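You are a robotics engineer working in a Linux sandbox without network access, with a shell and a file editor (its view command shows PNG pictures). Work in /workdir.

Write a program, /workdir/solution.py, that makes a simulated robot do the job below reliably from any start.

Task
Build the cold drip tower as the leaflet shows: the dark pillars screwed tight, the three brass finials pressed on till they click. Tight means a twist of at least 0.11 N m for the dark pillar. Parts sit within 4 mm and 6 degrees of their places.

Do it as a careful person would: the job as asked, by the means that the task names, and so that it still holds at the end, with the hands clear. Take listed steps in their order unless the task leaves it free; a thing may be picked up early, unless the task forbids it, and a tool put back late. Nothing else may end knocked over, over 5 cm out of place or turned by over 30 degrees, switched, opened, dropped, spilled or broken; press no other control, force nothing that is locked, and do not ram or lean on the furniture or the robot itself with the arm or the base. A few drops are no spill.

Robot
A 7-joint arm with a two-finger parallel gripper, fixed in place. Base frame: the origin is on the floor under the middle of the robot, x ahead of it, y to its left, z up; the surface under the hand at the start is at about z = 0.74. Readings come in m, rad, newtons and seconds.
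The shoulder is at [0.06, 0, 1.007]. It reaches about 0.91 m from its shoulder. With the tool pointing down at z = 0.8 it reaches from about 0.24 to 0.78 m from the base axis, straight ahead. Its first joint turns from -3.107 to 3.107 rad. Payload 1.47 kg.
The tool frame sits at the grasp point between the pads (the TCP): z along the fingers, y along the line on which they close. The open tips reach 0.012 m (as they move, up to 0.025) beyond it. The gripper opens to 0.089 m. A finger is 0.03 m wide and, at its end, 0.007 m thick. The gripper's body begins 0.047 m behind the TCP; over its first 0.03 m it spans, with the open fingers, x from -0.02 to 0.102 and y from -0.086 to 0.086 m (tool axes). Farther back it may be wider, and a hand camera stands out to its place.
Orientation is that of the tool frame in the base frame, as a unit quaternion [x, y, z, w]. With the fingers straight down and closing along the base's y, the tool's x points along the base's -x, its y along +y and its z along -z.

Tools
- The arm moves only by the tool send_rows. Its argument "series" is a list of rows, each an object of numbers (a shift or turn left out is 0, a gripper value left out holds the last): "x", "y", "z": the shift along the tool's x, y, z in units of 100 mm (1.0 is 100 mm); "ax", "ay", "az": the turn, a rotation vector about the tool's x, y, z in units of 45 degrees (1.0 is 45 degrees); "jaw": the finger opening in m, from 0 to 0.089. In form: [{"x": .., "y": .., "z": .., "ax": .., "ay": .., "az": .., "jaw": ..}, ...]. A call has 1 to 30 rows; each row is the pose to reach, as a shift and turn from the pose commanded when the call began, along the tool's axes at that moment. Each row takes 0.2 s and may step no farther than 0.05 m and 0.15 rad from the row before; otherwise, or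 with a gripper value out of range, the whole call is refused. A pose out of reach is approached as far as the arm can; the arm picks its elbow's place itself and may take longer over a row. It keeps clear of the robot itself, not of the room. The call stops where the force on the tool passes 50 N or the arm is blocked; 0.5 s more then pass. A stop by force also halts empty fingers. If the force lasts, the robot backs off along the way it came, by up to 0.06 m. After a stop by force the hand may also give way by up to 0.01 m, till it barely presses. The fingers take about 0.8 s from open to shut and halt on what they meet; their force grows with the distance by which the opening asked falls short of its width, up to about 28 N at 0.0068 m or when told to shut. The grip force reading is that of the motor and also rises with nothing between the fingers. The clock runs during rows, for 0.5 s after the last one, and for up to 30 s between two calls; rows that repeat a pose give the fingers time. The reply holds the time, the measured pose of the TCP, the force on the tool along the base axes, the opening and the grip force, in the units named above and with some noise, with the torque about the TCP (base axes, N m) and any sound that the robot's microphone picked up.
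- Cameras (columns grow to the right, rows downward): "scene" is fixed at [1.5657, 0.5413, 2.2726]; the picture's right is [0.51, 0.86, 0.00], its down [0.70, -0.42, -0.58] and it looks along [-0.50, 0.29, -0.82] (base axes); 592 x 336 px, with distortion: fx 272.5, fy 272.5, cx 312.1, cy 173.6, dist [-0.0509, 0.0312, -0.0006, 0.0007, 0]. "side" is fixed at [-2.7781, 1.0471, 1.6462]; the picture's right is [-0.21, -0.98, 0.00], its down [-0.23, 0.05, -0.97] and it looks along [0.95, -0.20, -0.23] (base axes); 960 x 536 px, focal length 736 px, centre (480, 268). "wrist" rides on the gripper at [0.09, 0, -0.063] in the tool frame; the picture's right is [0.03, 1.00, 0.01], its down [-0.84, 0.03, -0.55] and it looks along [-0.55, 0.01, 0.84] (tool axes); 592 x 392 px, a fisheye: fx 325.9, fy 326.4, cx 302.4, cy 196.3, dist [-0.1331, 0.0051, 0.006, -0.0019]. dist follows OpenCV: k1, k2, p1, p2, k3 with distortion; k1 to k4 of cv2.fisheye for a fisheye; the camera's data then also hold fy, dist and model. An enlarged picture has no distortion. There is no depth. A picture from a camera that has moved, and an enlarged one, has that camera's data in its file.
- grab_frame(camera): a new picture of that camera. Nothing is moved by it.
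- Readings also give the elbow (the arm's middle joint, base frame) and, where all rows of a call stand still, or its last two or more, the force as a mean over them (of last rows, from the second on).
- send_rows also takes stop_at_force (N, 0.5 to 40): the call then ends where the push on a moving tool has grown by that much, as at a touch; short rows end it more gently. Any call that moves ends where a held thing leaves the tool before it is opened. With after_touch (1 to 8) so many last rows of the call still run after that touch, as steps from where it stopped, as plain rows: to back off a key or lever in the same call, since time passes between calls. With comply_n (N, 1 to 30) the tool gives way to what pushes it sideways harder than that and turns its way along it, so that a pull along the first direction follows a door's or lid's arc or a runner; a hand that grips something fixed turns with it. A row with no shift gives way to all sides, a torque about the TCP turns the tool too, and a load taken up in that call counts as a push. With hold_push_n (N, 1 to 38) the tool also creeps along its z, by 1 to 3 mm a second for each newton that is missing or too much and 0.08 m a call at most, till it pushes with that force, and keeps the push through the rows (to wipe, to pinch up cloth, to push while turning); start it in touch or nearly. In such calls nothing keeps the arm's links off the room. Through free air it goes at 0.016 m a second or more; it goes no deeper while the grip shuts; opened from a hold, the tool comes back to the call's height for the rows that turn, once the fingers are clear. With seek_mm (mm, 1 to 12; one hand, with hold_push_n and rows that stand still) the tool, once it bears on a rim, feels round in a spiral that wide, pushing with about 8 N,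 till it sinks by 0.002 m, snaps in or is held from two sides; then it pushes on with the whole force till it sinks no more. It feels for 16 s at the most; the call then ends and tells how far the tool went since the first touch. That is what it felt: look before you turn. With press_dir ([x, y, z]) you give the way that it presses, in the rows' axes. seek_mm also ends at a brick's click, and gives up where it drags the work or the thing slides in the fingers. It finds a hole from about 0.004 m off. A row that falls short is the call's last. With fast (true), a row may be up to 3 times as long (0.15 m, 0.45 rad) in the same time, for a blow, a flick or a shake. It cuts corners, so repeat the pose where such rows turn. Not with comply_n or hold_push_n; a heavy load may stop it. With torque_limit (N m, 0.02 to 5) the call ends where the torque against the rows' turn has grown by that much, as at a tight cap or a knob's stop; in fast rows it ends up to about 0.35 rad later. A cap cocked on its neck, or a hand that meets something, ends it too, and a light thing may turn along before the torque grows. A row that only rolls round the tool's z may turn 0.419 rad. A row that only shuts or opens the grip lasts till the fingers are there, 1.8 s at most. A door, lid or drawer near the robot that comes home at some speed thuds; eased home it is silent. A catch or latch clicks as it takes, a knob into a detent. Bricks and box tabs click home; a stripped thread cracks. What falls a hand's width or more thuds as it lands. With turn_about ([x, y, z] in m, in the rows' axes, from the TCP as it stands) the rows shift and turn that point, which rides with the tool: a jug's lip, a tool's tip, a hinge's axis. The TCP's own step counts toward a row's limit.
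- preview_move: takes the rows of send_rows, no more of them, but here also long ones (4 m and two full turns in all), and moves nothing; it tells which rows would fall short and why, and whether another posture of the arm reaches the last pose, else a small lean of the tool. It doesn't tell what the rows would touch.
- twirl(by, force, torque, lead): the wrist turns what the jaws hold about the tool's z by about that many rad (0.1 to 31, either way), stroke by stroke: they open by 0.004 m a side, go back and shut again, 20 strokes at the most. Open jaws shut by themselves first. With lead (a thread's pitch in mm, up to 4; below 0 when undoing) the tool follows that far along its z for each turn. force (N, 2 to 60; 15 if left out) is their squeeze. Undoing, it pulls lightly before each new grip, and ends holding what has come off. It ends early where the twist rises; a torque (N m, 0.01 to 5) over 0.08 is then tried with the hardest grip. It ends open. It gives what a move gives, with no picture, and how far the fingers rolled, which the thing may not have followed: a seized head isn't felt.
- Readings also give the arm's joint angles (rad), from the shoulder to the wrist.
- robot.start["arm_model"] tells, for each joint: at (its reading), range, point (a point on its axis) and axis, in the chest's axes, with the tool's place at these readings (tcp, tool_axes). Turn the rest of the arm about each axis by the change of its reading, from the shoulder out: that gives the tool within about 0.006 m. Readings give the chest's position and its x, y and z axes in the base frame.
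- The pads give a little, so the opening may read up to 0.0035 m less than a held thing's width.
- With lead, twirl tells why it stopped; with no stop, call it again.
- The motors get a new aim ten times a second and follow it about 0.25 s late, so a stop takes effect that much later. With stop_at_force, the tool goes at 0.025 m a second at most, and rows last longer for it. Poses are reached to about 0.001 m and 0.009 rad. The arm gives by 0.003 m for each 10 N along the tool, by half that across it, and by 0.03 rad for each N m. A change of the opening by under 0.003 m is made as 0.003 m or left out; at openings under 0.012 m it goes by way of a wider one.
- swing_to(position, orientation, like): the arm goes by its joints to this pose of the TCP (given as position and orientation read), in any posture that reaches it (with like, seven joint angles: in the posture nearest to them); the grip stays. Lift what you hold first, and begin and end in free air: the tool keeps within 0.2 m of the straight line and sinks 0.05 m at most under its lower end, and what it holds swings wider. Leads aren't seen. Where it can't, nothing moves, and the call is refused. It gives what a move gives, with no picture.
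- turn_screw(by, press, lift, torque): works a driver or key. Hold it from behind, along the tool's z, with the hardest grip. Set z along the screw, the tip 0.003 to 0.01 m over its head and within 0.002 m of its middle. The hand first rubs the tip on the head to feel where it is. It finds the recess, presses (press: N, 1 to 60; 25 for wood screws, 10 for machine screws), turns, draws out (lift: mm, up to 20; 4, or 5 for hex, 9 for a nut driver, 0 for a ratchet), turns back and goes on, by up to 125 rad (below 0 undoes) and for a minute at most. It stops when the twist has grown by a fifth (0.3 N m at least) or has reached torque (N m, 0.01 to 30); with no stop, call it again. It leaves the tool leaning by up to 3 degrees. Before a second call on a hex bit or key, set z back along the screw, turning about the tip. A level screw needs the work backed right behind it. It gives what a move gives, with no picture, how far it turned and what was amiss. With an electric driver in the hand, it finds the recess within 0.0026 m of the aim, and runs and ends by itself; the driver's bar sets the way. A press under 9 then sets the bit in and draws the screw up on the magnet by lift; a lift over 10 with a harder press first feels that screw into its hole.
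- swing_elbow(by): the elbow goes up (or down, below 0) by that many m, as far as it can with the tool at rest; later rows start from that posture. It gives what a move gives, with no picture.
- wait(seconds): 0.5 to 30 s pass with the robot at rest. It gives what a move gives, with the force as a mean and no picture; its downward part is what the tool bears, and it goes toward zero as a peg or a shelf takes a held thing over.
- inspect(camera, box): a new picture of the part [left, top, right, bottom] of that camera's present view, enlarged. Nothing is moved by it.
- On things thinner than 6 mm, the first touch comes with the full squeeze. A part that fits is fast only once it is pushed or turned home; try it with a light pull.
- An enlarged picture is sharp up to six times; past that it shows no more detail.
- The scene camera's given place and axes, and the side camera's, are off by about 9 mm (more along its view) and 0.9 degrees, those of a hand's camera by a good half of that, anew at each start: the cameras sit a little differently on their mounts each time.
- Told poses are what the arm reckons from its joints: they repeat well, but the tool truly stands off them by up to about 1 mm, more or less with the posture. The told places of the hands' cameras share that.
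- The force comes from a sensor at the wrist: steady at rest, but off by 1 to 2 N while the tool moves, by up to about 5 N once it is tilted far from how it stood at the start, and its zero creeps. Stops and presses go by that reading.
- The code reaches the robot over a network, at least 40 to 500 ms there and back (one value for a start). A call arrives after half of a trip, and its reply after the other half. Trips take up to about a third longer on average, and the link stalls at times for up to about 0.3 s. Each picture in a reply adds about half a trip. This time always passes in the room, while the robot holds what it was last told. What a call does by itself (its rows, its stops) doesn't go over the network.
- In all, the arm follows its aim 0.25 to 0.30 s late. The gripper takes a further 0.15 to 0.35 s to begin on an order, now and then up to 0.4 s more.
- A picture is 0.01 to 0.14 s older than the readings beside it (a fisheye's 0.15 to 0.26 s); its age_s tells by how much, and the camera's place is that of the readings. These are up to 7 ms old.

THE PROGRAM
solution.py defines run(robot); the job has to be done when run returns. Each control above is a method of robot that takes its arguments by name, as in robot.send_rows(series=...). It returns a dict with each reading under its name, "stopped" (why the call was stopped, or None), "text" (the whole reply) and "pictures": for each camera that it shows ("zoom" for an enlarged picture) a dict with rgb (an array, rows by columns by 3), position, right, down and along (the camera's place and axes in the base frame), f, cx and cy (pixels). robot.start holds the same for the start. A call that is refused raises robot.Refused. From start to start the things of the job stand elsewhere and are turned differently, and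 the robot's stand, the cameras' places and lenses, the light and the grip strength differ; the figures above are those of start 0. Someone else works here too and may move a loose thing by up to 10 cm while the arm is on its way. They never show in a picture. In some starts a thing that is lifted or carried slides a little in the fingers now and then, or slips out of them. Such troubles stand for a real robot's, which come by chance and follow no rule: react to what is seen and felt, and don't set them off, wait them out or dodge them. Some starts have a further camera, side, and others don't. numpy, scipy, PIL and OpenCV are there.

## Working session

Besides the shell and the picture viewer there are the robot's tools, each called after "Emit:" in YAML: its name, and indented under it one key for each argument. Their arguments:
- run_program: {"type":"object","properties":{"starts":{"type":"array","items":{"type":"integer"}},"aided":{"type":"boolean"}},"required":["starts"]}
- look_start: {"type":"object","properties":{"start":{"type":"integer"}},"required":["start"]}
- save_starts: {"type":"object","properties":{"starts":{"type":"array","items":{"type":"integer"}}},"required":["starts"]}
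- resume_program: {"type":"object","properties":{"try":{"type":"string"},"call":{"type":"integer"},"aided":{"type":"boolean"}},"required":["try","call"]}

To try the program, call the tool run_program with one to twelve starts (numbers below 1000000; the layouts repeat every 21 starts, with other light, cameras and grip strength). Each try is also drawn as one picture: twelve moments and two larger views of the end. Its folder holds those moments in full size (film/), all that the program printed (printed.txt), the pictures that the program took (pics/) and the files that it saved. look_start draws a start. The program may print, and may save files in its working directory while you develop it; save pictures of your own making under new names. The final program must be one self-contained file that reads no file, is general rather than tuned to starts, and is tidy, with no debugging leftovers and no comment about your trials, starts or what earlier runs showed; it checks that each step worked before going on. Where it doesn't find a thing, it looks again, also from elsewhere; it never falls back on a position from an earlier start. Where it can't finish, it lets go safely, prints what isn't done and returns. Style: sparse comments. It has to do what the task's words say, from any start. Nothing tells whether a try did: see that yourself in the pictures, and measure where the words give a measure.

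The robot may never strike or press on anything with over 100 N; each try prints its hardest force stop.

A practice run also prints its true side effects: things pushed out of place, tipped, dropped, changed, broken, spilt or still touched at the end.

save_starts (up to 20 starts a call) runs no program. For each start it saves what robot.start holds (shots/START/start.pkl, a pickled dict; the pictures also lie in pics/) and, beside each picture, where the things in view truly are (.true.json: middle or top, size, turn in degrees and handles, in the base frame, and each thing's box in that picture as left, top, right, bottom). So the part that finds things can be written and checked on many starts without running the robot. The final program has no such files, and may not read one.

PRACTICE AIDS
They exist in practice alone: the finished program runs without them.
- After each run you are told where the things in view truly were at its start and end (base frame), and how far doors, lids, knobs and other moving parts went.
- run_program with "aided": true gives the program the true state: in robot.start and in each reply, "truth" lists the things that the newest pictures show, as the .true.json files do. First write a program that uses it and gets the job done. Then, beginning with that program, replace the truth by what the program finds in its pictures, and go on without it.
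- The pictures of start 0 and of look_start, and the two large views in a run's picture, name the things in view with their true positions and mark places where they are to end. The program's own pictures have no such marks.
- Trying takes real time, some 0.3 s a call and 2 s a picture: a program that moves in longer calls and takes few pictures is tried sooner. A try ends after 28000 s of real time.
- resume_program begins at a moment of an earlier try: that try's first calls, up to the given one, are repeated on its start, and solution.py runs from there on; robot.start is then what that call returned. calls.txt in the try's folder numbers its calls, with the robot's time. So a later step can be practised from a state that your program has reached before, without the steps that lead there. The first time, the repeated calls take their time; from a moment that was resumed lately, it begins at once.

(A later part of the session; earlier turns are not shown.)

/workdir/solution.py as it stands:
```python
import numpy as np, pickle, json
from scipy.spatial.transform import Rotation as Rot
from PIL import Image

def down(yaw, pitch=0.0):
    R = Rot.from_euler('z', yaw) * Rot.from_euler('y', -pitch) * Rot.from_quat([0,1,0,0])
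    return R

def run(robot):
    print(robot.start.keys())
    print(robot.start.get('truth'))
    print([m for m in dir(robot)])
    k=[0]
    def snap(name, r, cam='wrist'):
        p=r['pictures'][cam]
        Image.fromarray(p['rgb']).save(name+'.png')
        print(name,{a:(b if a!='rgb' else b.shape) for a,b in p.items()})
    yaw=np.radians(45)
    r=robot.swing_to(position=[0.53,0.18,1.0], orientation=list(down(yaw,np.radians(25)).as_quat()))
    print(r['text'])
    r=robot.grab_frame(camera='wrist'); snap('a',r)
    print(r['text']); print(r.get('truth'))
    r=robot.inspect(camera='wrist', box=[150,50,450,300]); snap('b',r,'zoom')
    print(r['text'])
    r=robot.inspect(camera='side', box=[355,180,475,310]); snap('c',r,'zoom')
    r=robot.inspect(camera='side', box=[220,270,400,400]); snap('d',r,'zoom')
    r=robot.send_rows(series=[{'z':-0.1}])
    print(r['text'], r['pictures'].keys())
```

Emit:
run_program:
  starts: [1]
  aided: true

```text
start 1: the program ran to its end; ended at 10 s after 6 calls; force stops 0; side effects: none; picture: runs/004_start1/film.png
truly, at the start (base frame, m): tower base middle [0.53, 0.183, 0.757], turned -60.0 degrees; glass carafe middle [0.133, 0.48, 0.784], turned -32.0 degrees; round shelf middle [0.243, 0.317, 0.76], turned 31.0 degrees; round shelf middle [0.418, 0.419, 0.76], turned -3.0 degrees; glass tube middle [0.647, -0.223, 0.781], turned 143.0 degrees; coffee basket middle [0.373, 0.145, 0.773], turned 145.0 degrees; pale pillar middle [0.633, 0.113, 0.83], turned -120.0 degrees; pale pillar middle [0.694, 0.063, 0.83], turned -136.0 degrees; pale pillar middle [0.734, 0.047, 0.83], turned -155.0 degrees; brass drip cup middle [0.801, -0.016, 0.787], turned 4.0 degrees; glass globe middle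 [0.472, 0.009, 0.789], turned -123.0 degrees; globe cover middle [0.202, 0.631, 0.756], turned -104.0 degrees; dark pillar middle [0.622, 0.049, 0.816], turned -76.0 degrees; dark pillar middle [0.672, 0.022, 0.816], turned -66.0 degrees; dark pillar middle [0.721, -0.004, 0.816], turned 14.0 degrees; pillar board middle [0.722, 0.027, 0.768], turned -29.0 degrees
truly, at the end (base frame, m): tower base middle [0.53, 0.183, 0.757], turned -60.0 degrees; glass carafe middle [0.133, 0.48, 0.784], turned -32.0 degrees; round shelf middle [0.243, 0.317, 0.76], turned 31.0 degrees; round shelf middle [0.418, 0.419, 0.76], turned -3.0 degrees; glass tube middle [0.647, -0.223, 0.781], turned 143.0 degrees; coffee basket middle [0.373, 0.145, 0.773], turned 145.0 degrees; pale pillar middle [0.633, 0.113, 0.83], turned -120.0 degrees; pale pillar middle [0.694, 0.063, 0.83], turned -136.0 degrees; pale pillar middle [0.734, 0.047, 0.83], turned -155.0 degrees; brass drip cup middle [0.801, -0.016, 0.787], turned 4.0 degrees; glass globe middle [0.472, 0.009, 0.789], turned -123.0 degrees; globe cover middle [0.202, 0.631, 0.756], turned -104.0 degrees; dark pillar middle [0.622, 0.049, 0.816], turned -76.0 degrees; dark pillar middle [0.672, 0.022, 0.816], turned -66.0 degrees; dark pillar middle [0.721, -0.004, 0.816], turned 14.0 degrees; brass finial middle [0.354, 0.571, 0.749], turned -178.0 degrees
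, 'size': [0.02, 0.02, 0.142], 'yaw': -136.0, 'tilt': 0, 'foot_top_z': [0.759, 0.901]}, {'name': 'pale pillar', 'centre': [0.734, 0.047, 0.83], 'size': [0.02, 0.02, 0.142], 'yaw': -155.0, 'tilt': 0, 'foot_top_z': [0.759, 0.901]}, {'name': 'brass drip cup', 'centre': [0.801, -0.016, 0.787], 'size': [0.047, 0.047, 0.047], 'yaw': 4.0, 'tilt': 0, 'foot_top_z': [0.763, 0.81]}, {'name': 'glass globe', 'centre': [0.472, 0.009, 0.789], 'size': [0.084, 0.08, 0.097], 'yaw': -123.0, 'tilt': 0, 'foot_top_z': [0.741, 0.837]}, {'name': 'globe cover', 'centre': [0.202, 0.631, 0.756], 'size': [0.055, 0.055, 0.031], 'yaw': -104.0, 'tilt': 0, 'foot_top_z': [0.741, 0.772]}, {'name': 'dark pillar', 'centre': [0.622, 0.049, 0.816], 'size': [0.02, 0.02, 0.133], 'yaw': -76.0, 'tilt': 0, 'foot_top_z': [0.75, 0.883]}, {'name': 'dark pillar', 'centre': [0.672, 0.022, 0.816], 'size': [0.02, 0.02, 0.133], 'yaw': -66.0, 'tilt': 0, 'foot_top_z': [0.75, 0.883]}, {'name': 'dark pillar', 'centre': [0.721, -0.004, 0.816], 'size': [0.02, 0.02, 0.133], 'yaw': 14.0, 'tilt': 0, 'foot_top_z': [0.75, 0.883]}, {'name': 'brass finial', 'centre': [0.354, 0.571, 0.749], 'size': [0.018, 0.018, 0.023], 'yaw': -178.0, 'tilt': 86, 'foot_top_z': [0.74, 0.759]}]
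b {'position': array([0.4493, 0.1078, 1.0157]), 'right': array([-0.7511,  0.657 , -0.0643]), 'down': array([0.278 , 0.403 , 0.8719]), 'along': array([ 0.5988,  0.637 , -0.4853]), 'f': 453.4, 'cx': 259.5, 'cy': 364.7, 'age_s': 0.194, 'rgb': (592, 592, 3)}
1.48 times; it has an f, cx and cy of its own
c {'position': array([ 0.8659, -1.3279,  2.271 ]), 'right': array([0.9999, 0.0158, 0.    ]), 'down': array([ 0.0096, -0.6099, -0.7924]), 'along': array([-0.0125,  0.7923, -0.6099]), 'f': 3017.3, 'cx': 748.0, 'cy': 362.8, 'age_s': 0.015, 'rgb': (536, 960, 3)}
d {'position': array([ 0.8659, -1.3279,  2.271 ]), 'right': array([0.9999, 0.0158, 0.    ]), 'down': array([ 0.0096, -0.6099, -0.7924]), 'along': array([-0.0125,  0.7923, -0.6099]), 'f': 3017.3, 'cx': 1180.9, 'cy': -8.2, 'age_s': 0.026, 'rgb': (536, 960, 3)}
time_s: 9.8
position: [0.5267, 0.1767, 1.0093]
orientation: [-0.373, 0.902, 0.082, 0.201]
force: [0.0, -0.2, 0.2]
torque: [0.02, 0.02, 0.0]
grip_width: 0.0889
grip_force: 0.1
joint angles: [-0.237, -0.208, 0.508, 2.244, 0.464, 0.738, 2.344]
elbow: [0.0509, 0.0292, 1.303]
joints allow a turn about the tool's z of: [0.698, -5.585]
chest position: [-0.0, 0.0001, 1.0071]
chest axes: [[1.0, 0.0, 0.0], [0.0, 1.0, 0.0], [0.0, 0.0, 1.0]] dict_keys([])
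```

```bash
cd /workdir && ls -R runs/004_start1; cut -c1-600 runs/004_start1/printed.txt; cat runs/004_start1/calls.txt
```

```text
runs/004_start1:
a.png
b.png
c.png
calls.txt
d.png
film
film.png
pics
printed.txt
solution.py

runs/004_start1/film:
00_0s.png
01_0s.png
02_0s.png
03_6s.png
04_6s.png
05_6s.png
06_6s.png
07_6s.png
08_6s.png
09_10s.png
10_10s.png
11_10s.png

runs/004_start1/pics:
000_scene.json
000_scene.png
000_side.json
000_side.png
000_wrist.json
000_wrist.png
003_wrist.json
003_wrist.png
004_zoom.json
004_zoom.png
005_zoom.json
005_zoom.png
006_zoom.json
006_zoom.png
dict_keys(['stopped', 'text', 'time_s', 'position', 'orientation', 'force', 'torque', 'grip_width', 'grip_force', 'joint angles', 'elbow', 'chest position', 'chest axes', 'truth', 'pictures', 'arm_model'])
[{'name': 'tower base', 'centre': [0.53, 0.183, 0.757], 'size': [0.169, 0.169, 0.033], 'yaw': -60.0, 'tilt': 0, 'foot_top_z': [0.741, 0.773]}, {'name': 'glass carafe', 'centre': [0.133, 0.48, 0.784], 'size': [0.068, 0.068, 0.086], 'yaw': -32.0, 'tilt': 0, 'foot_top_z': [0.741, 0.827]}, {'name': 'round shelf', 'centre': [0.243, 0.317, 0.76], 'size': [0.154, 0.154, 0.009], 'yaw': 31.0, 'tilt': 0, 'foot_top_z': [0.755, 0.765]}, {'name': 'round shelf', 'centre': [0.418, 0.419, 0.76], 'size': [0.154, 0.154, 0.009], 'yaw': -3.0, 'tilt': 0, 'foot_top_z': [0.755, 0.765]}, {'name': 'glass tube', 'centr
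['Refused', '__class__', '__copy__', '__deepcopy__', '__delattr__', '__dict__', '__dir__', '__doc__', '__eq__', '__firstlineno__', '__format__', '__ge__', '__getattr__', '__getattribute__', '__getstate__', '__gt__', '__hash__', '__init__', '__init_subclass__', '__le__', '__lt__', '__module__', '__ne__', '__new__', '__reduce__', '__reduce_ex__', '__repr__', '__setattr__', '__sizeof__', '__static_attributes__', '__str__', '__subclasshook__', '__weakref__', '_answer', '_n', 'start']
time_s: 6.4
position: [0.5301, 0.18, 1.0]
orientation: [-0.373, 0.902, 0.083, 0.201]
force: [0.0, -0.3, 0.2]
torque: [0.03, 0.01, 0.02]
grip_width: 0.0889
grip_force: 0.0
joint angles: [-0.236, -0.182, 0.52, 2.248, 0.457, 0.707, 2.351]
elbow: [0.058, 0.0272, 1.303]
chest position: [-0.0, 0.0001, 1.0071]
chest axes: [[1.0, 0.0, 0.0], [0.0, 1.0, 0.0], [0.0, 0.0, 1.0]]
a {'position': array([0.4493, 0.1078, 1.0156]), 'right': array([-0.7509,  0.6573, -0.064 ]), 'down': array([0.2783, 0.4028, 0.8719]), 'along': array([ 0.5989,  0.6369, -0.4853]), 'f': 307.1, 'cx': 286.4, 'cy': 203.9, 'fy': 307.6, 'dist': array([-0.121 ,  0.003 ,  0.0064, -0.002 ]), 'model': 'fisheye', 'age_s': 0.203, 'rgb': (392, 592, 3)}
taken
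[{'name': 'tower base', 'centre': [0.53, 0.183, 0.757], 'size': [0.169, 0.169, 0.033], 'yaw': -60.0, 'tilt': 0, 'foot_top_z': [0.741, 0.773]}, {'name': 'glass carafe', 'centre': [0.133, 0.48, 0.784], 'size': [0.068, 0.068, 0.086], 'yaw': -32.0, 'tilt': 0, 'foot_top_z': [0.741, 0.827]}, {'name': 'round shelf', 'centre': [0.243, 0.317, 0.76], 'size': [0.154, 0.154, 0.009], 'yaw': 31.0, 'tilt': 0, 'foot_top_z': [0.755, 0.765]}, {'name': 'round shelf', 'centre': [0.418, 0.419, 0.76], 'size': [0.154, 0.154, 0.009], 'yaw': -3.0, 'tilt': 0, 'foot_top_z': [0.755, 0.765]}, {'name': 'glass tube', 'centr
b {'position': array([0.4493, 0.1078, 1.0157]), 'right': array([-0.7511,  0.657 , -0.0643]), 'down': array([0.278 , 0.403 , 0.8719]), 'along': array([ 0.5988,  0.637 , -0.4853]), 'f': 453.4, 'cx': 259.5, 'cy': 364.7, 'age_s': 0.194, 'rgb': (592, 592, 3)}
1.48 times; it has an f, cx and cy of its own
c {'position': array([ 0.8659, -1.3279,  2.271 ]), 'right': array([0.9999, 0.0158, 0.    ]), 'down': array([ 0.0096, -0.6099, -0.7924]), 'along': array([-0.0125,  0.7923, -0.6099]), 'f': 3017.3, 'cx': 748.0, 'cy': 362.8, 'age_s': 0.015, 'rgb': (536, 960, 3)}
d {'position': array([ 0.8659, -1.3279,  2.271 ]), 'right': array([0.9999, 0.0158, 0.    ]), 'down': array([ 0.0096, -0.6099, -0.7924]), 'along': array([-0.0125,  0.7923, -0.6099]), 'f': 3017.3, 'cx': 1180.9, 'cy': -8.2, 'age_s': 0.026, 'rgb': (536, 960, 3)}
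time_s: 9.8
position: [0.5267, 0.1767, 1.0093]
orientation: [-0.373, 0.902, 0.082, 0.201]
force: [0.0, -0.2, 0.2]
torque: [0.02, 0.02, 0.0]
grip_width: 0.0889
grip_force: 0.1
joint angles: [-0.237, -0.208, 0.508, 2.244, 0.464, 0.738, 2.344]
elbow: [0.0509, 0.0292, 1.303]
joints allow a turn about the tool's z of: [0.698, -5.585]
chest position: [-0.0, 0.0001, 1.0071]
chest axes: [[1.0, 0.0, 0.0], [0.0, 1.0, 0.0], [0.0, 0.0, 1.0]] dict_keys([])
1 6.4 s swing_to
2 6.7 s grab_frame
3 7.1 s inspect
4 7.7 s inspect
5 8.4 s inspect
6 9.8 s send_rows
```

View /workdir/runs/004_start1/film.png

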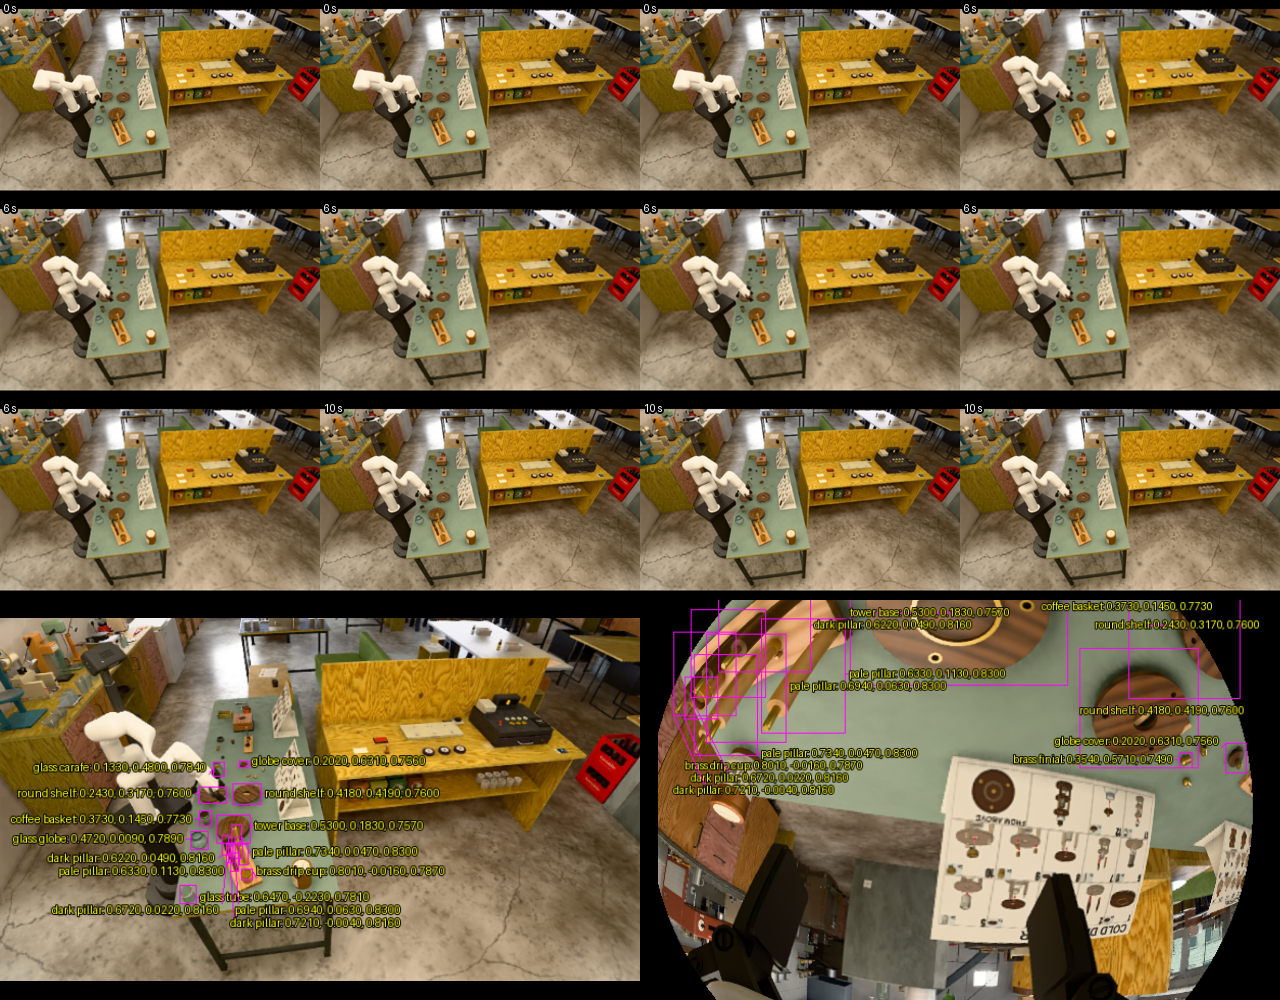

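View /workdir/runs/004_start1/c.png

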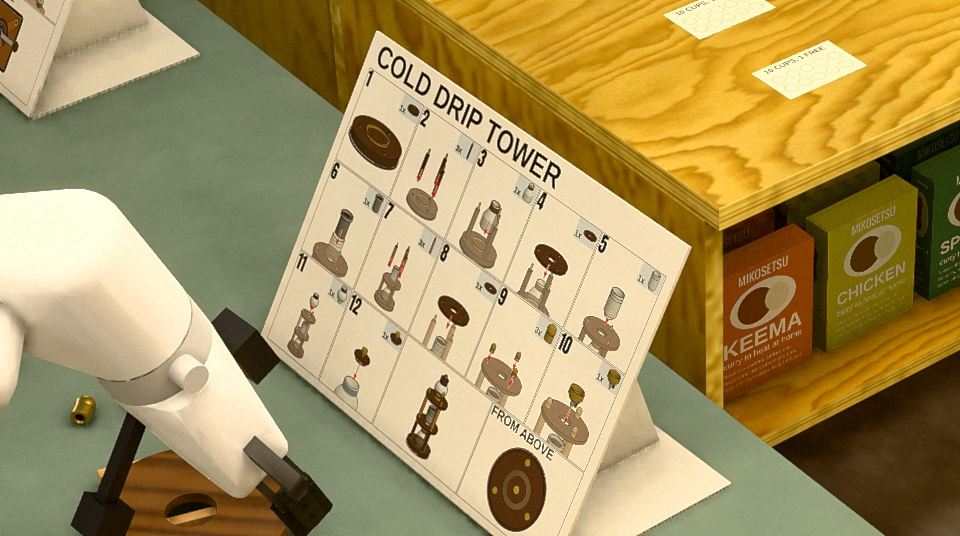

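View /workdir/runs/004_start1/d.png

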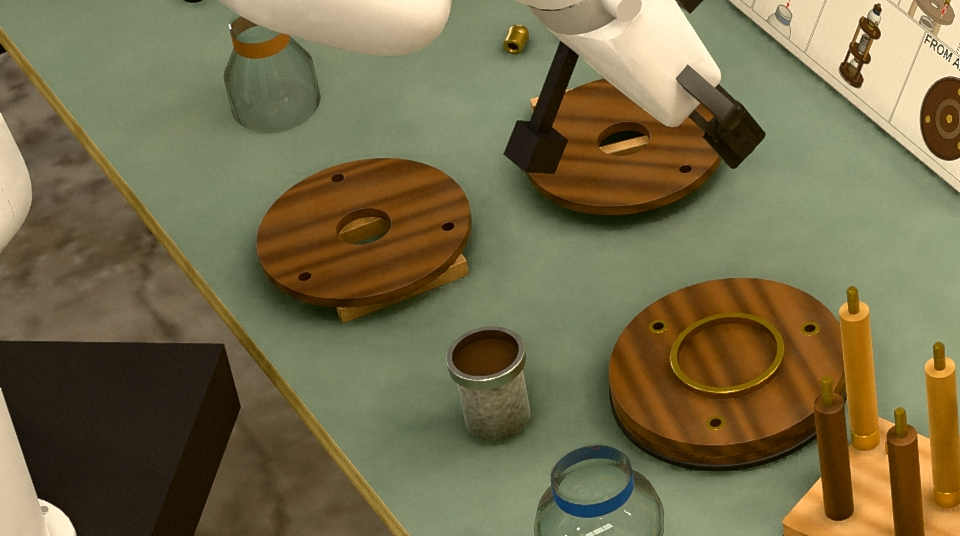

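View /workdir/runs/004_start1/b.png

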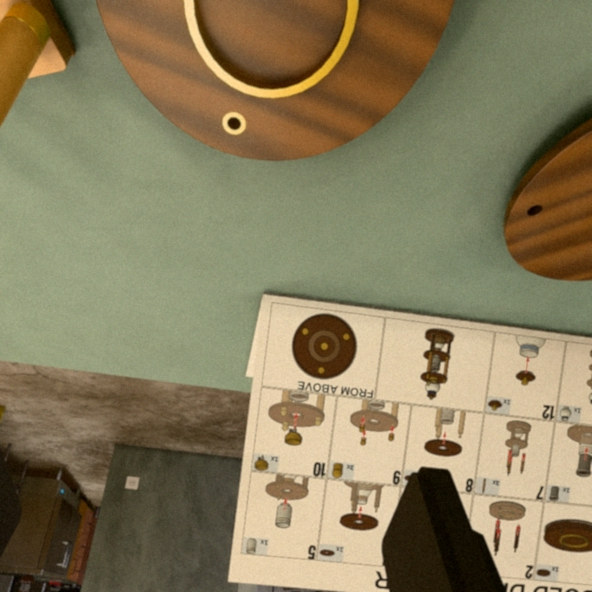

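```bash
mkdir -p /workdir/dev && cd /workdir && cat > dev/xlib.py <<'EOF'
import numpy as np, pickle, json, cv2
from scipy.spatial.transform import Rotation as Rot
from PIL import Image

def down(yaw, pitch=0.0):
    return (Rot.from_euler('z', yaw) * Rot.from_euler('y', -pitch) * Rot.from_quat([0,1,0,0])).as_matrix()

def project(p, X):
    X=np.atleast_2d(np.asarray(X,float))-p['position']
    x,y,z=X@p['right'],X@p['down'],X@p['along']
    m=p.get('model')
    if m=='fisheye':
        r=np.hypot(x,y)+1e-12; th=np.arctan2(r,z); k=p['dist']
        td=th*(1+k[0]*th**2+k[1]*th**4+k[2]*th**6+k[3]*th**8)
        a,b=x/r*td,y/r*td
    else:
        a,b=x/z,y/z
        if m=='radial':
            k=p['dist']; r2=a*a+b*b; g=1+k[0]*r2+k[1]*r2**2+k[4]*r2**3
            a,b=a*g+2*k[2]*a*b+k[3]*(r2+2*a*a), b*g+k[2]*(r2+2*b*b)+2*k[3]*a*b
    return np.stack([p['f']*a+p['cx'],p.get('fy',p['f'])*b+p['cy']],-1)

class X:
    def __init__(s,robot):
        s.robot=robot; s.r=robot.start
        w=robot.start['pictures']['wrist']; s.w0=w
        R=Rot.from_quat(s.r['orientation']).as_matrix(); p=np.array(s.r['position'])
        s.cp=R.T@(w['position']-p); s.cR=R.T@np.stack([w['right'],w['down'],w['along']],1)
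        s.log={}
    def pose(s):
        return np.array(s.r['position']),Rot.from_quat(s.r['orientation']).as_matrix()
    def cam(s):
        p,R=s.pose(); c=dict(s.w0); M=R@s.cR
        c.update(position=p+R@s.cp,right=M[:,0],down=M[:,1],along=M[:,2]); return c
    def swing(s,p,R,**k):
        s.r=s.robot.swing_to(position=[float(v) for v in p],orientation=[float(v) for v in Rot.from_matrix(R).as_quat()],**k); return s.r
    def save(s,name,r,key):
        p=r['pictures'][key]; Image.fromarray(p['rgb']).save(name+'.png')
        pickle.dump(dict(p,truth=r.get('truth'),tcp=s.pose()),open(name+'.pkl','wb')); return p
    def frame(s,name,cam='wrist'):
        return s.save(name,s.robot.grab_frame(camera=cam),cam)
    def zoom(s,name,X,rad,cam='wrist'):
        c=s.cam() if cam=='wrist' else s.robot.start['pictures'][cam]
        u=project(c,X)[0]; h=rad/np.linalg.norm(np.array(X)-c['position'])*c['f']
        try:
            r=s.robot.inspect(camera=cam,box=[float(u[0]-h),float(u[1]-h),float(u[0]+h),float(u[1]+h)])
        except s.robot.Refused as e:
            print(name,'refused',e); return
        print(name,u,h,r['text'])
        return s.save(name,r,'zoom')
EOF
cat dev/xlib.py > solution.py; cat >> solution.py <<'EOF'
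def run(robot):
    x=X(robot)
    x.swing([0.60,0.30,0.95],down(np.radians(62),np.radians(30)))
    x.frame('leaf')
    for i,b in enumerate([[100,100,300,300],[250,100,450,300],[100,190,300,390],[250,190,450,390],[350,100,550,300]]):
        x.save(f'leaf{i}',robot.inspect(camera='wrist',box=b),'zoom')
    x.swing([0.3,-0.2,1.15],down(0))
    for i,t in enumerate(robot.start['truth']):
        x.zoom('s%d_'%i+t['name'].replace(' ','_'),t['centre'],max(t['size'])*0.7,'side')
    x.zoom('s_fin',[0.354,0.571,0.75],0.15,'side')
EOF
```

```text
(no output)
```

Emit:
run_program:
  starts: [1]
  aided: true

```text
start 1: the program ran to its end; ended at 23 s after 25 calls; force stops 0; side effects: none; picture: runs/005_start1/film.png
truly, at the start (base frame, m): tower base middle [0.53, 0.183, 0.757], turned -60.0 degrees; glass carafe middle [0.133, 0.48, 0.784], turned -32.0 degrees; round shelf middle [0.243, 0.317, 0.76], turned 31.0 degrees; round shelf middle [0.418, 0.419, 0.76], turned -3.0 degrees; glass tube middle [0.647, -0.223, 0.781], turned 143.0 degrees; coffee basket middle [0.373, 0.145, 0.773], turned 145.0 degrees; pale pillar middle [0.633, 0.113, 0.83], turned -120.0 degrees; pale pillar middle [0.694, 0.063, 0.83], turned -136.0 degrees; pale pillar middle [0.734, 0.047, 0.83], turned -155.0 degrees; brass drip cup middle [0.801, -0.016, 0.787], turned 4.0 degrees; glass globe middle [0.472, 0.009, 0.789], turned -123.0 degrees; globe cover middle [0.202, 0.631, 0.756], turned -104.0 degrees; dark pillar middle [0.622, 0.049, 0.816], turned -76.0 degrees; dark pillar middle [0.672, 0.022, 0.816], turned -66.0 degrees; dark pillar middle [0.721, -0.004, 0.816], turned 14.0 degrees; pillar board middle [0.722, 0.027, 0.768], turned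 -29.0 degrees
truly, at the end (base frame, m): tower base middle [0.53, 0.183, 0.757], turned -60.0 degrees; glass carafe middle [0.133, 0.48, 0.784], turned -32.0 degrees; round shelf middle [0.243, 0.317, 0.76], turned 31.0 degrees; round shelf middle [0.418, 0.419, 0.76], turned -3.0 degrees; glass tube middle [0.647, -0.223, 0.781], turned 143.0 degrees; coffee basket middle [0.373, 0.145, 0.773], turned 145.0 degrees; pale pillar middle [0.633, 0.113, 0.83], turned -120.0 degrees; pale pillar middle [0.694, 0.063, 0.83], turned -136.0 degrees; pale pillar middle [0.734, 0.047, 0.83], turned -155.0 degrees; brass drip cup middle [0.801, -0.016, 0.787], turned 4.0 degrees; glass globe middle [0.472, 0.009, 0.789], turned -123.0 degrees; globe cover middle [0.202, 0.631, 0.756], turned -104.0 degrees; dark pillar middle [0.622, 0.049, 0.816], turned -76.0 degrees; dark pillar middle [0.672, 0.022, 0.816], turned -66.0 degrees; dark pillar middle [0.721, -0.004, 0.816], turned 14.0 degrees; brass finial middle [0.354, 0.571, 0.749], turned -178.0 degrees
s0_tower_base [372.54002705 362.7081149 ] 39.984400777226796 6.70 times; it has an f, cx and cy of its own
s1_glass_carafe [260.54806784 289.38385478] 17.9599701204933 14.93 times; it has an f, cx and cy of its own
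s2_round_shelf [284.3654519 329.6592466] 34.0211006459834 7.87 times; it has an f, cx and cy of its own
s3_round_shelf [346.93558006 308.39616617] 33.53025502889358 8.00 times; it has an f, cx and cy of its own
s4_glass_tube [397.51094043 474.6912914 ] 21.940224876647786 12.24 times; it has an f, cx and cy of its own
s5_coffee_basket [315.32549733 367.58123009] 15.6678628694193 16.00 times; it has an f, cx and cy of its own
s6_pale_pillar [404.00974208 362.32580254] 35.46474634177064 7.56 times; it has an f, cx and cy of its own
s7_pale_pillar [424.67963941 375.71616672] 36.187123598628276 7.40 times; it has an f, cx and cy of its own
s8_pale_pillar [439.07421686 380.20461612] 36.44237427331599 7.36 times; it has an f, cx and cy of its own
s9_brass_drip_cup [463.3856202 409.1334807] 12.148634405306584 16.00 times; it has an f, cx and cy of its own
s10_glass_globe [341.39918723 400.07211972] 24.42451004795234 10.96 times; it has an f, cx and cy of its own
s11_globe_cover [293.57425198 267.81720713] 10.98910071727749 16.00 times; it has an f, cx and cy of its own
s12_dark_pillar [397.96193751 382.80173646] 33.76126371423004 7.93 times; it has an f, cx and cy of its own
s13_dark_pillar [415.5534062  390.42140871] 34.16428685464093 7.85 times; it has an f, cx and cy of its own
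s14_dark_pillar [433.1924312  397.92629008] 34.54032466121248 7.76 times; it has an f, cx and cy of its own
s15_pillar_board [435.00447696 401.4464122 ] 64.13785479307747 4.18 times; it has an f, cx and cy of its own
s_fin [335.40001169 280.66015393] 44.15131255421551 6.07 times; it has an f, cx and cy of its own
```

```bash
cd /workdir && cat > dev/mont.py <<'EOF'
import sys,cv2,numpy as np
def mont(files,out,cols=3,size=500,rot=False,crop=False,label=True):
    ims=[]
    for f in files:
        im=cv2.imread(f) if isinstance(f,str) else f
        if rot: im=im[::-1,::-1].copy()
        h,w=im.shape[:2]
        if crop and w>h: im=im[:,(w-h)//2:(w+h)//2]; h,w=im.shape[:2]
        k=size/w; im=cv2.resize(im,(size,int(h*k)),interpolation=cv2.INTER_AREA if k<1 else cv2.INTER_CUBIC)
        if label and isinstance(f,str): cv2.putText(im,'/'.join(f.split('/')[-2:])[-44:-4],(3,14),0,0.45,(0,255,255),1)
        ims.append(im)
    H=max(i.shape[0] for i in ims); rows=(len(ims)+cols-1)//cols
    M=np.zeros((rows*H,cols*size,3),np.uint8)
    for i,im in enumerate(ims): M[i//cols*H:i//cols*H+im.shape[0],i%cols*size:(i%cols+1)*size]=im
    cv2.imwrite(out,M)
if __name__=='__main__':
    out,cols,size,flags=sys.argv[1:5]
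    mont(sys.argv[5:],out,int(cols),int(size),'r' in flags,'c' in flags,'n' not in flags)
EOF
cd runs/005_start1; python3 ../../dev/mont.py /tmp/a.png 3 592 r leaf*.png; python3 ../../dev/mont.py /tmp/b.png 4 400 c s0*.png s1_*.png s2*.png s3*.png s4*.png s5*.png s6*.png s9*.png s10*.png s11*.png s15*.png s_fin.png
```

```text
(no output)
```

View /tmp/a.png

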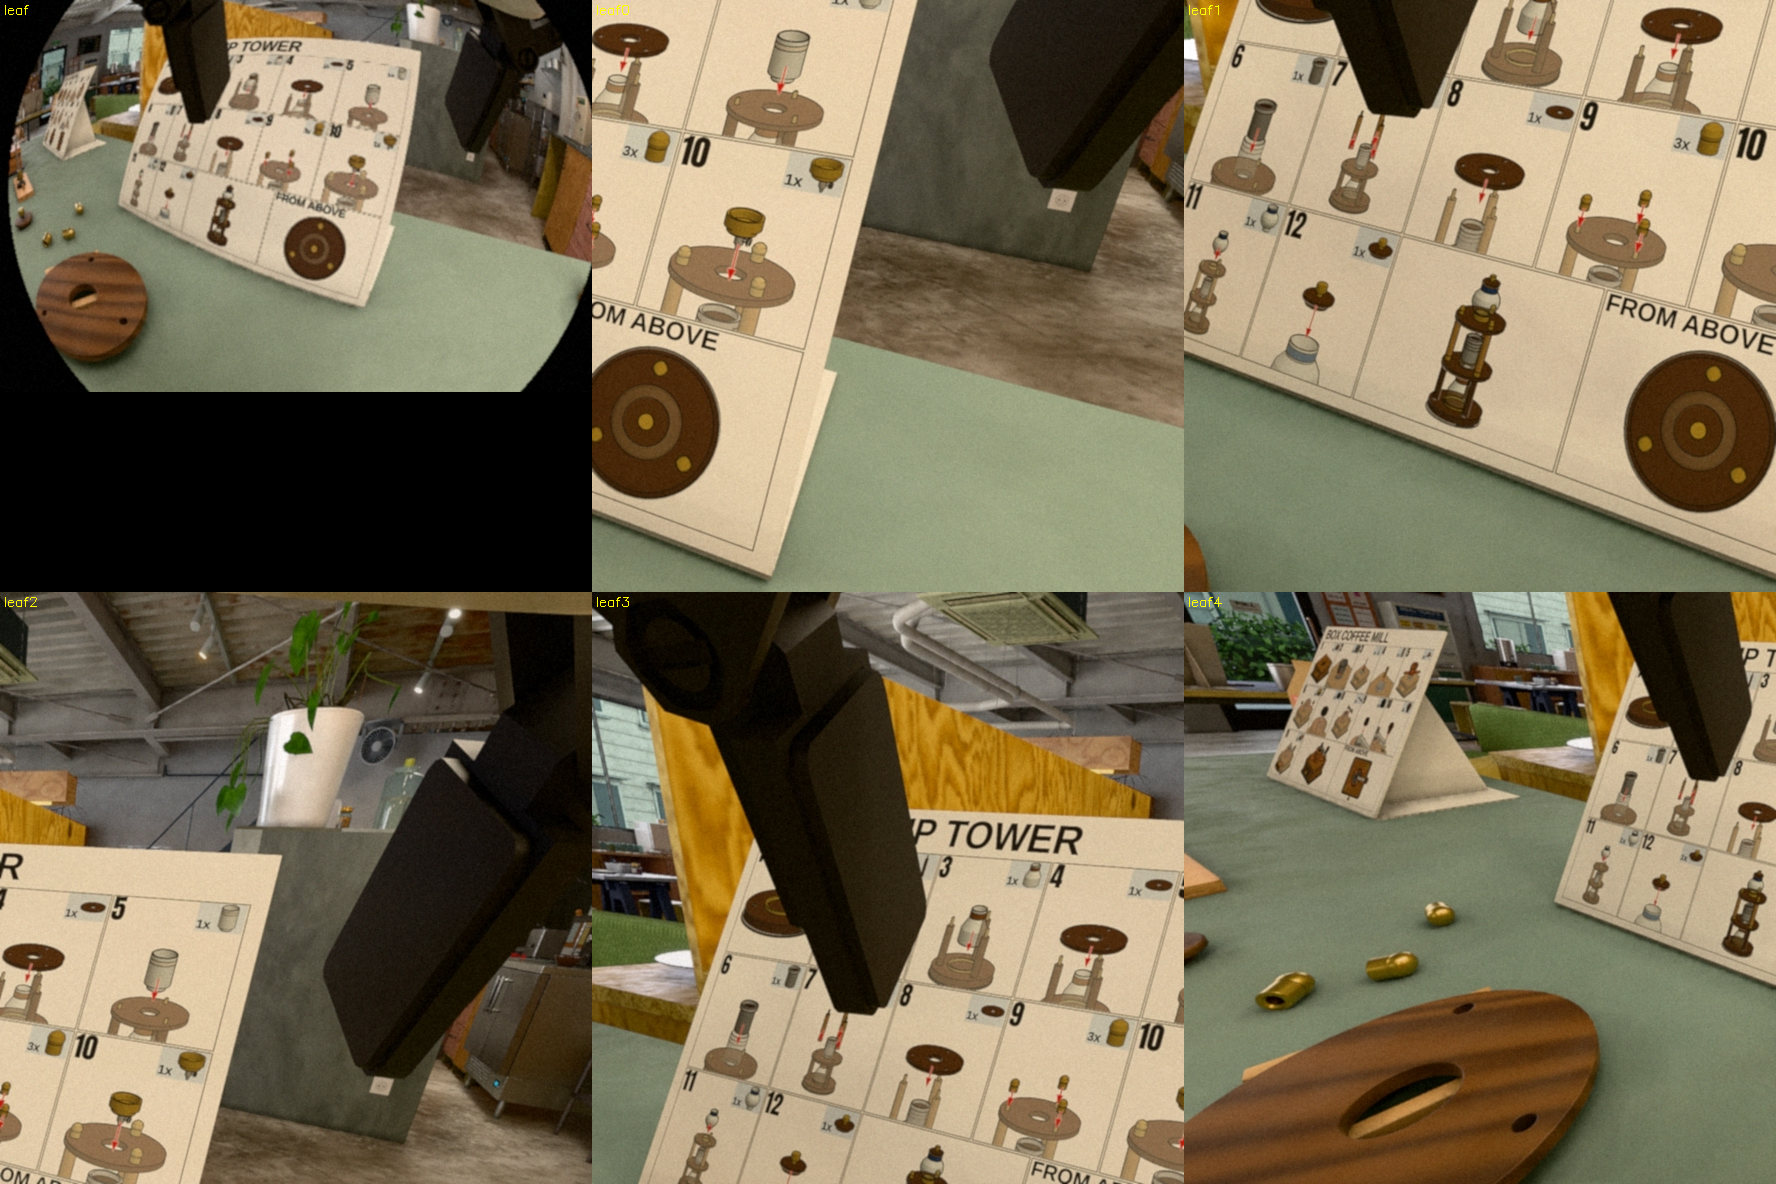

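View /tmp/b.png

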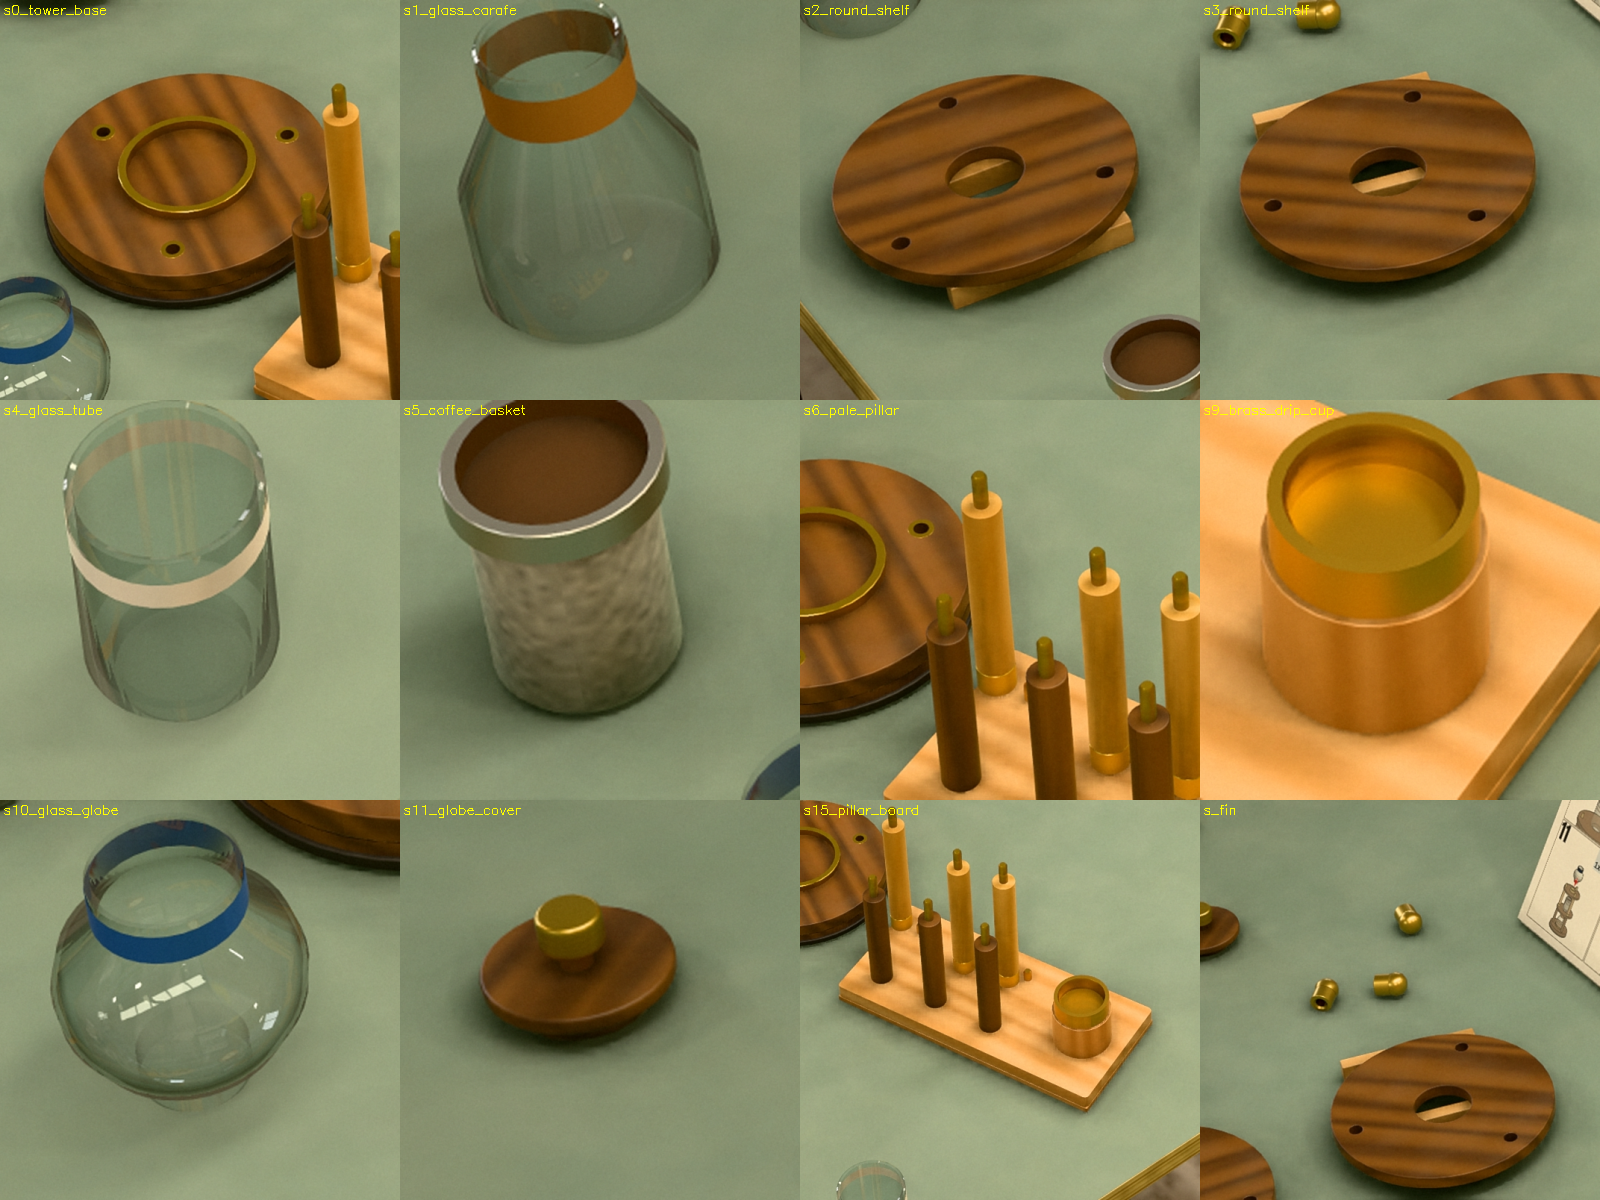

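```bash
cd /workdir && python3 -c "import matplotlib; print(matplotlib.__version__)"; python3 -c "import mujoco" ; python3 -c "import numba"; python3 -c "import torch"; python3 -c "import sklearn"; cat > dev/truth.py <<'EOF'
import json,pickle,numpy as np
def things(s):
    T={}
    for k in (s%21,s%21+21):
      for c in ['scene','wrist','side']:
        try: d=json.load(open(f'/workdir/shots/{k}/pics/000_{c}.true.json'))
        except Exception as e: continue
        for t in d['things']:
            if not any(u['name']==t['name'] and np.linalg.norm(np.subtract(u['centre'],t['centre']))<0.015 for u in T.values()):
                T[(t['name'],tuple(t['centre']))]=t
    return list(T.values())
EOF
cat > /tmp/p.py <<'EOF'
import sys; sys.path.insert(0,'/workdir/dev')
from truth import *
import cv2
col={'tower base':(0,0,120),'round shelf':(0,100,180),'glass carafe':(0,140,255),'glass tube':(160,160,160),'coffee basket':(60,60,60),'pale pillar':(120,200,240),'dark pillar':(20,40,80),'brass drip cup':(0,200,200),'glass globe':(255,80,0),'globe cover':(120,0,120),'brass finial':(0,160,0)}
M=np.full((4*420,6*300,3),255,np.uint8)
for s in range(21):
    im=M[s//6*420:s//6*420+420,s%6*300:s%6*300+300]
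    f=lambda p:(int(70+p[0]*250),int(220-p[1]*250))
    cv2.rectangle(im,(0,0),(299,419),(0,0,0)); cv2.putText(im,str(s),(5,20),0,0.6,(0,0,0))
    cv2.circle(im,f((0.06,0)),5,(0,0,0),-1); cv2.circle(im,f((0.06,0)),int(0.72*250),(200,200,200))
    for t in things(s):
        if t['name'] in col: cv2.circle(im,f(t['centre']),max(2,int(t['size'][0]*125)),col[t['name']],-1)
        else: print(s,t)
    d=pickle.load(open(f'/workdir/shots/{s}/start.pkl','rb'))
    cv2.drawMarker(im,f(d['position']),(255,0,255))
cv2.imwrite('/tmp/a.png',M)
EOF
python3 /tmp/p.py
```

```text
0 {'name': 'pillar board', 'centre': [0.592, 0.26, 0.767], 'size': [0.255, 0.113, 0.055], 'yaw': -31.0, 'tilt': 0, 'foot_top_z': [0.74, 0.795], 'box': [174, 203, 204, 243]}
1 {'name': 'pillar board', 'centre': [0.722, 0.027, 0.768], 'size': [0.254, 0.113, 0.055], 'yaw': -29.0, 'tilt': 0, 'foot_top_z': [0.741, 0.795], 'box': [204, 208, 243, 255]}Traceback (most recent call last):
  File "<string>", line 1, in <module>
    import matplotlib; print(matplotlib.__version__)
    ^^^^^^^^^^^^^^^^^
ModuleNotFoundError: No module named 'matplotlib'
Traceback (most recent call last):
  File "<string>", line 1, in <module>
    import numba
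ModuleNotFoundError: No module named 'numba'
Traceback (most recent call last):
  File "<string>", line 1, in <module>
    import torch
ModuleNotFoundError: No module named 'torch'
Traceback (most recent call last):
  File "<string>", line 1, in <module>
    import sklearn
ModuleNotFoundError: No module named 'sklearn'
```

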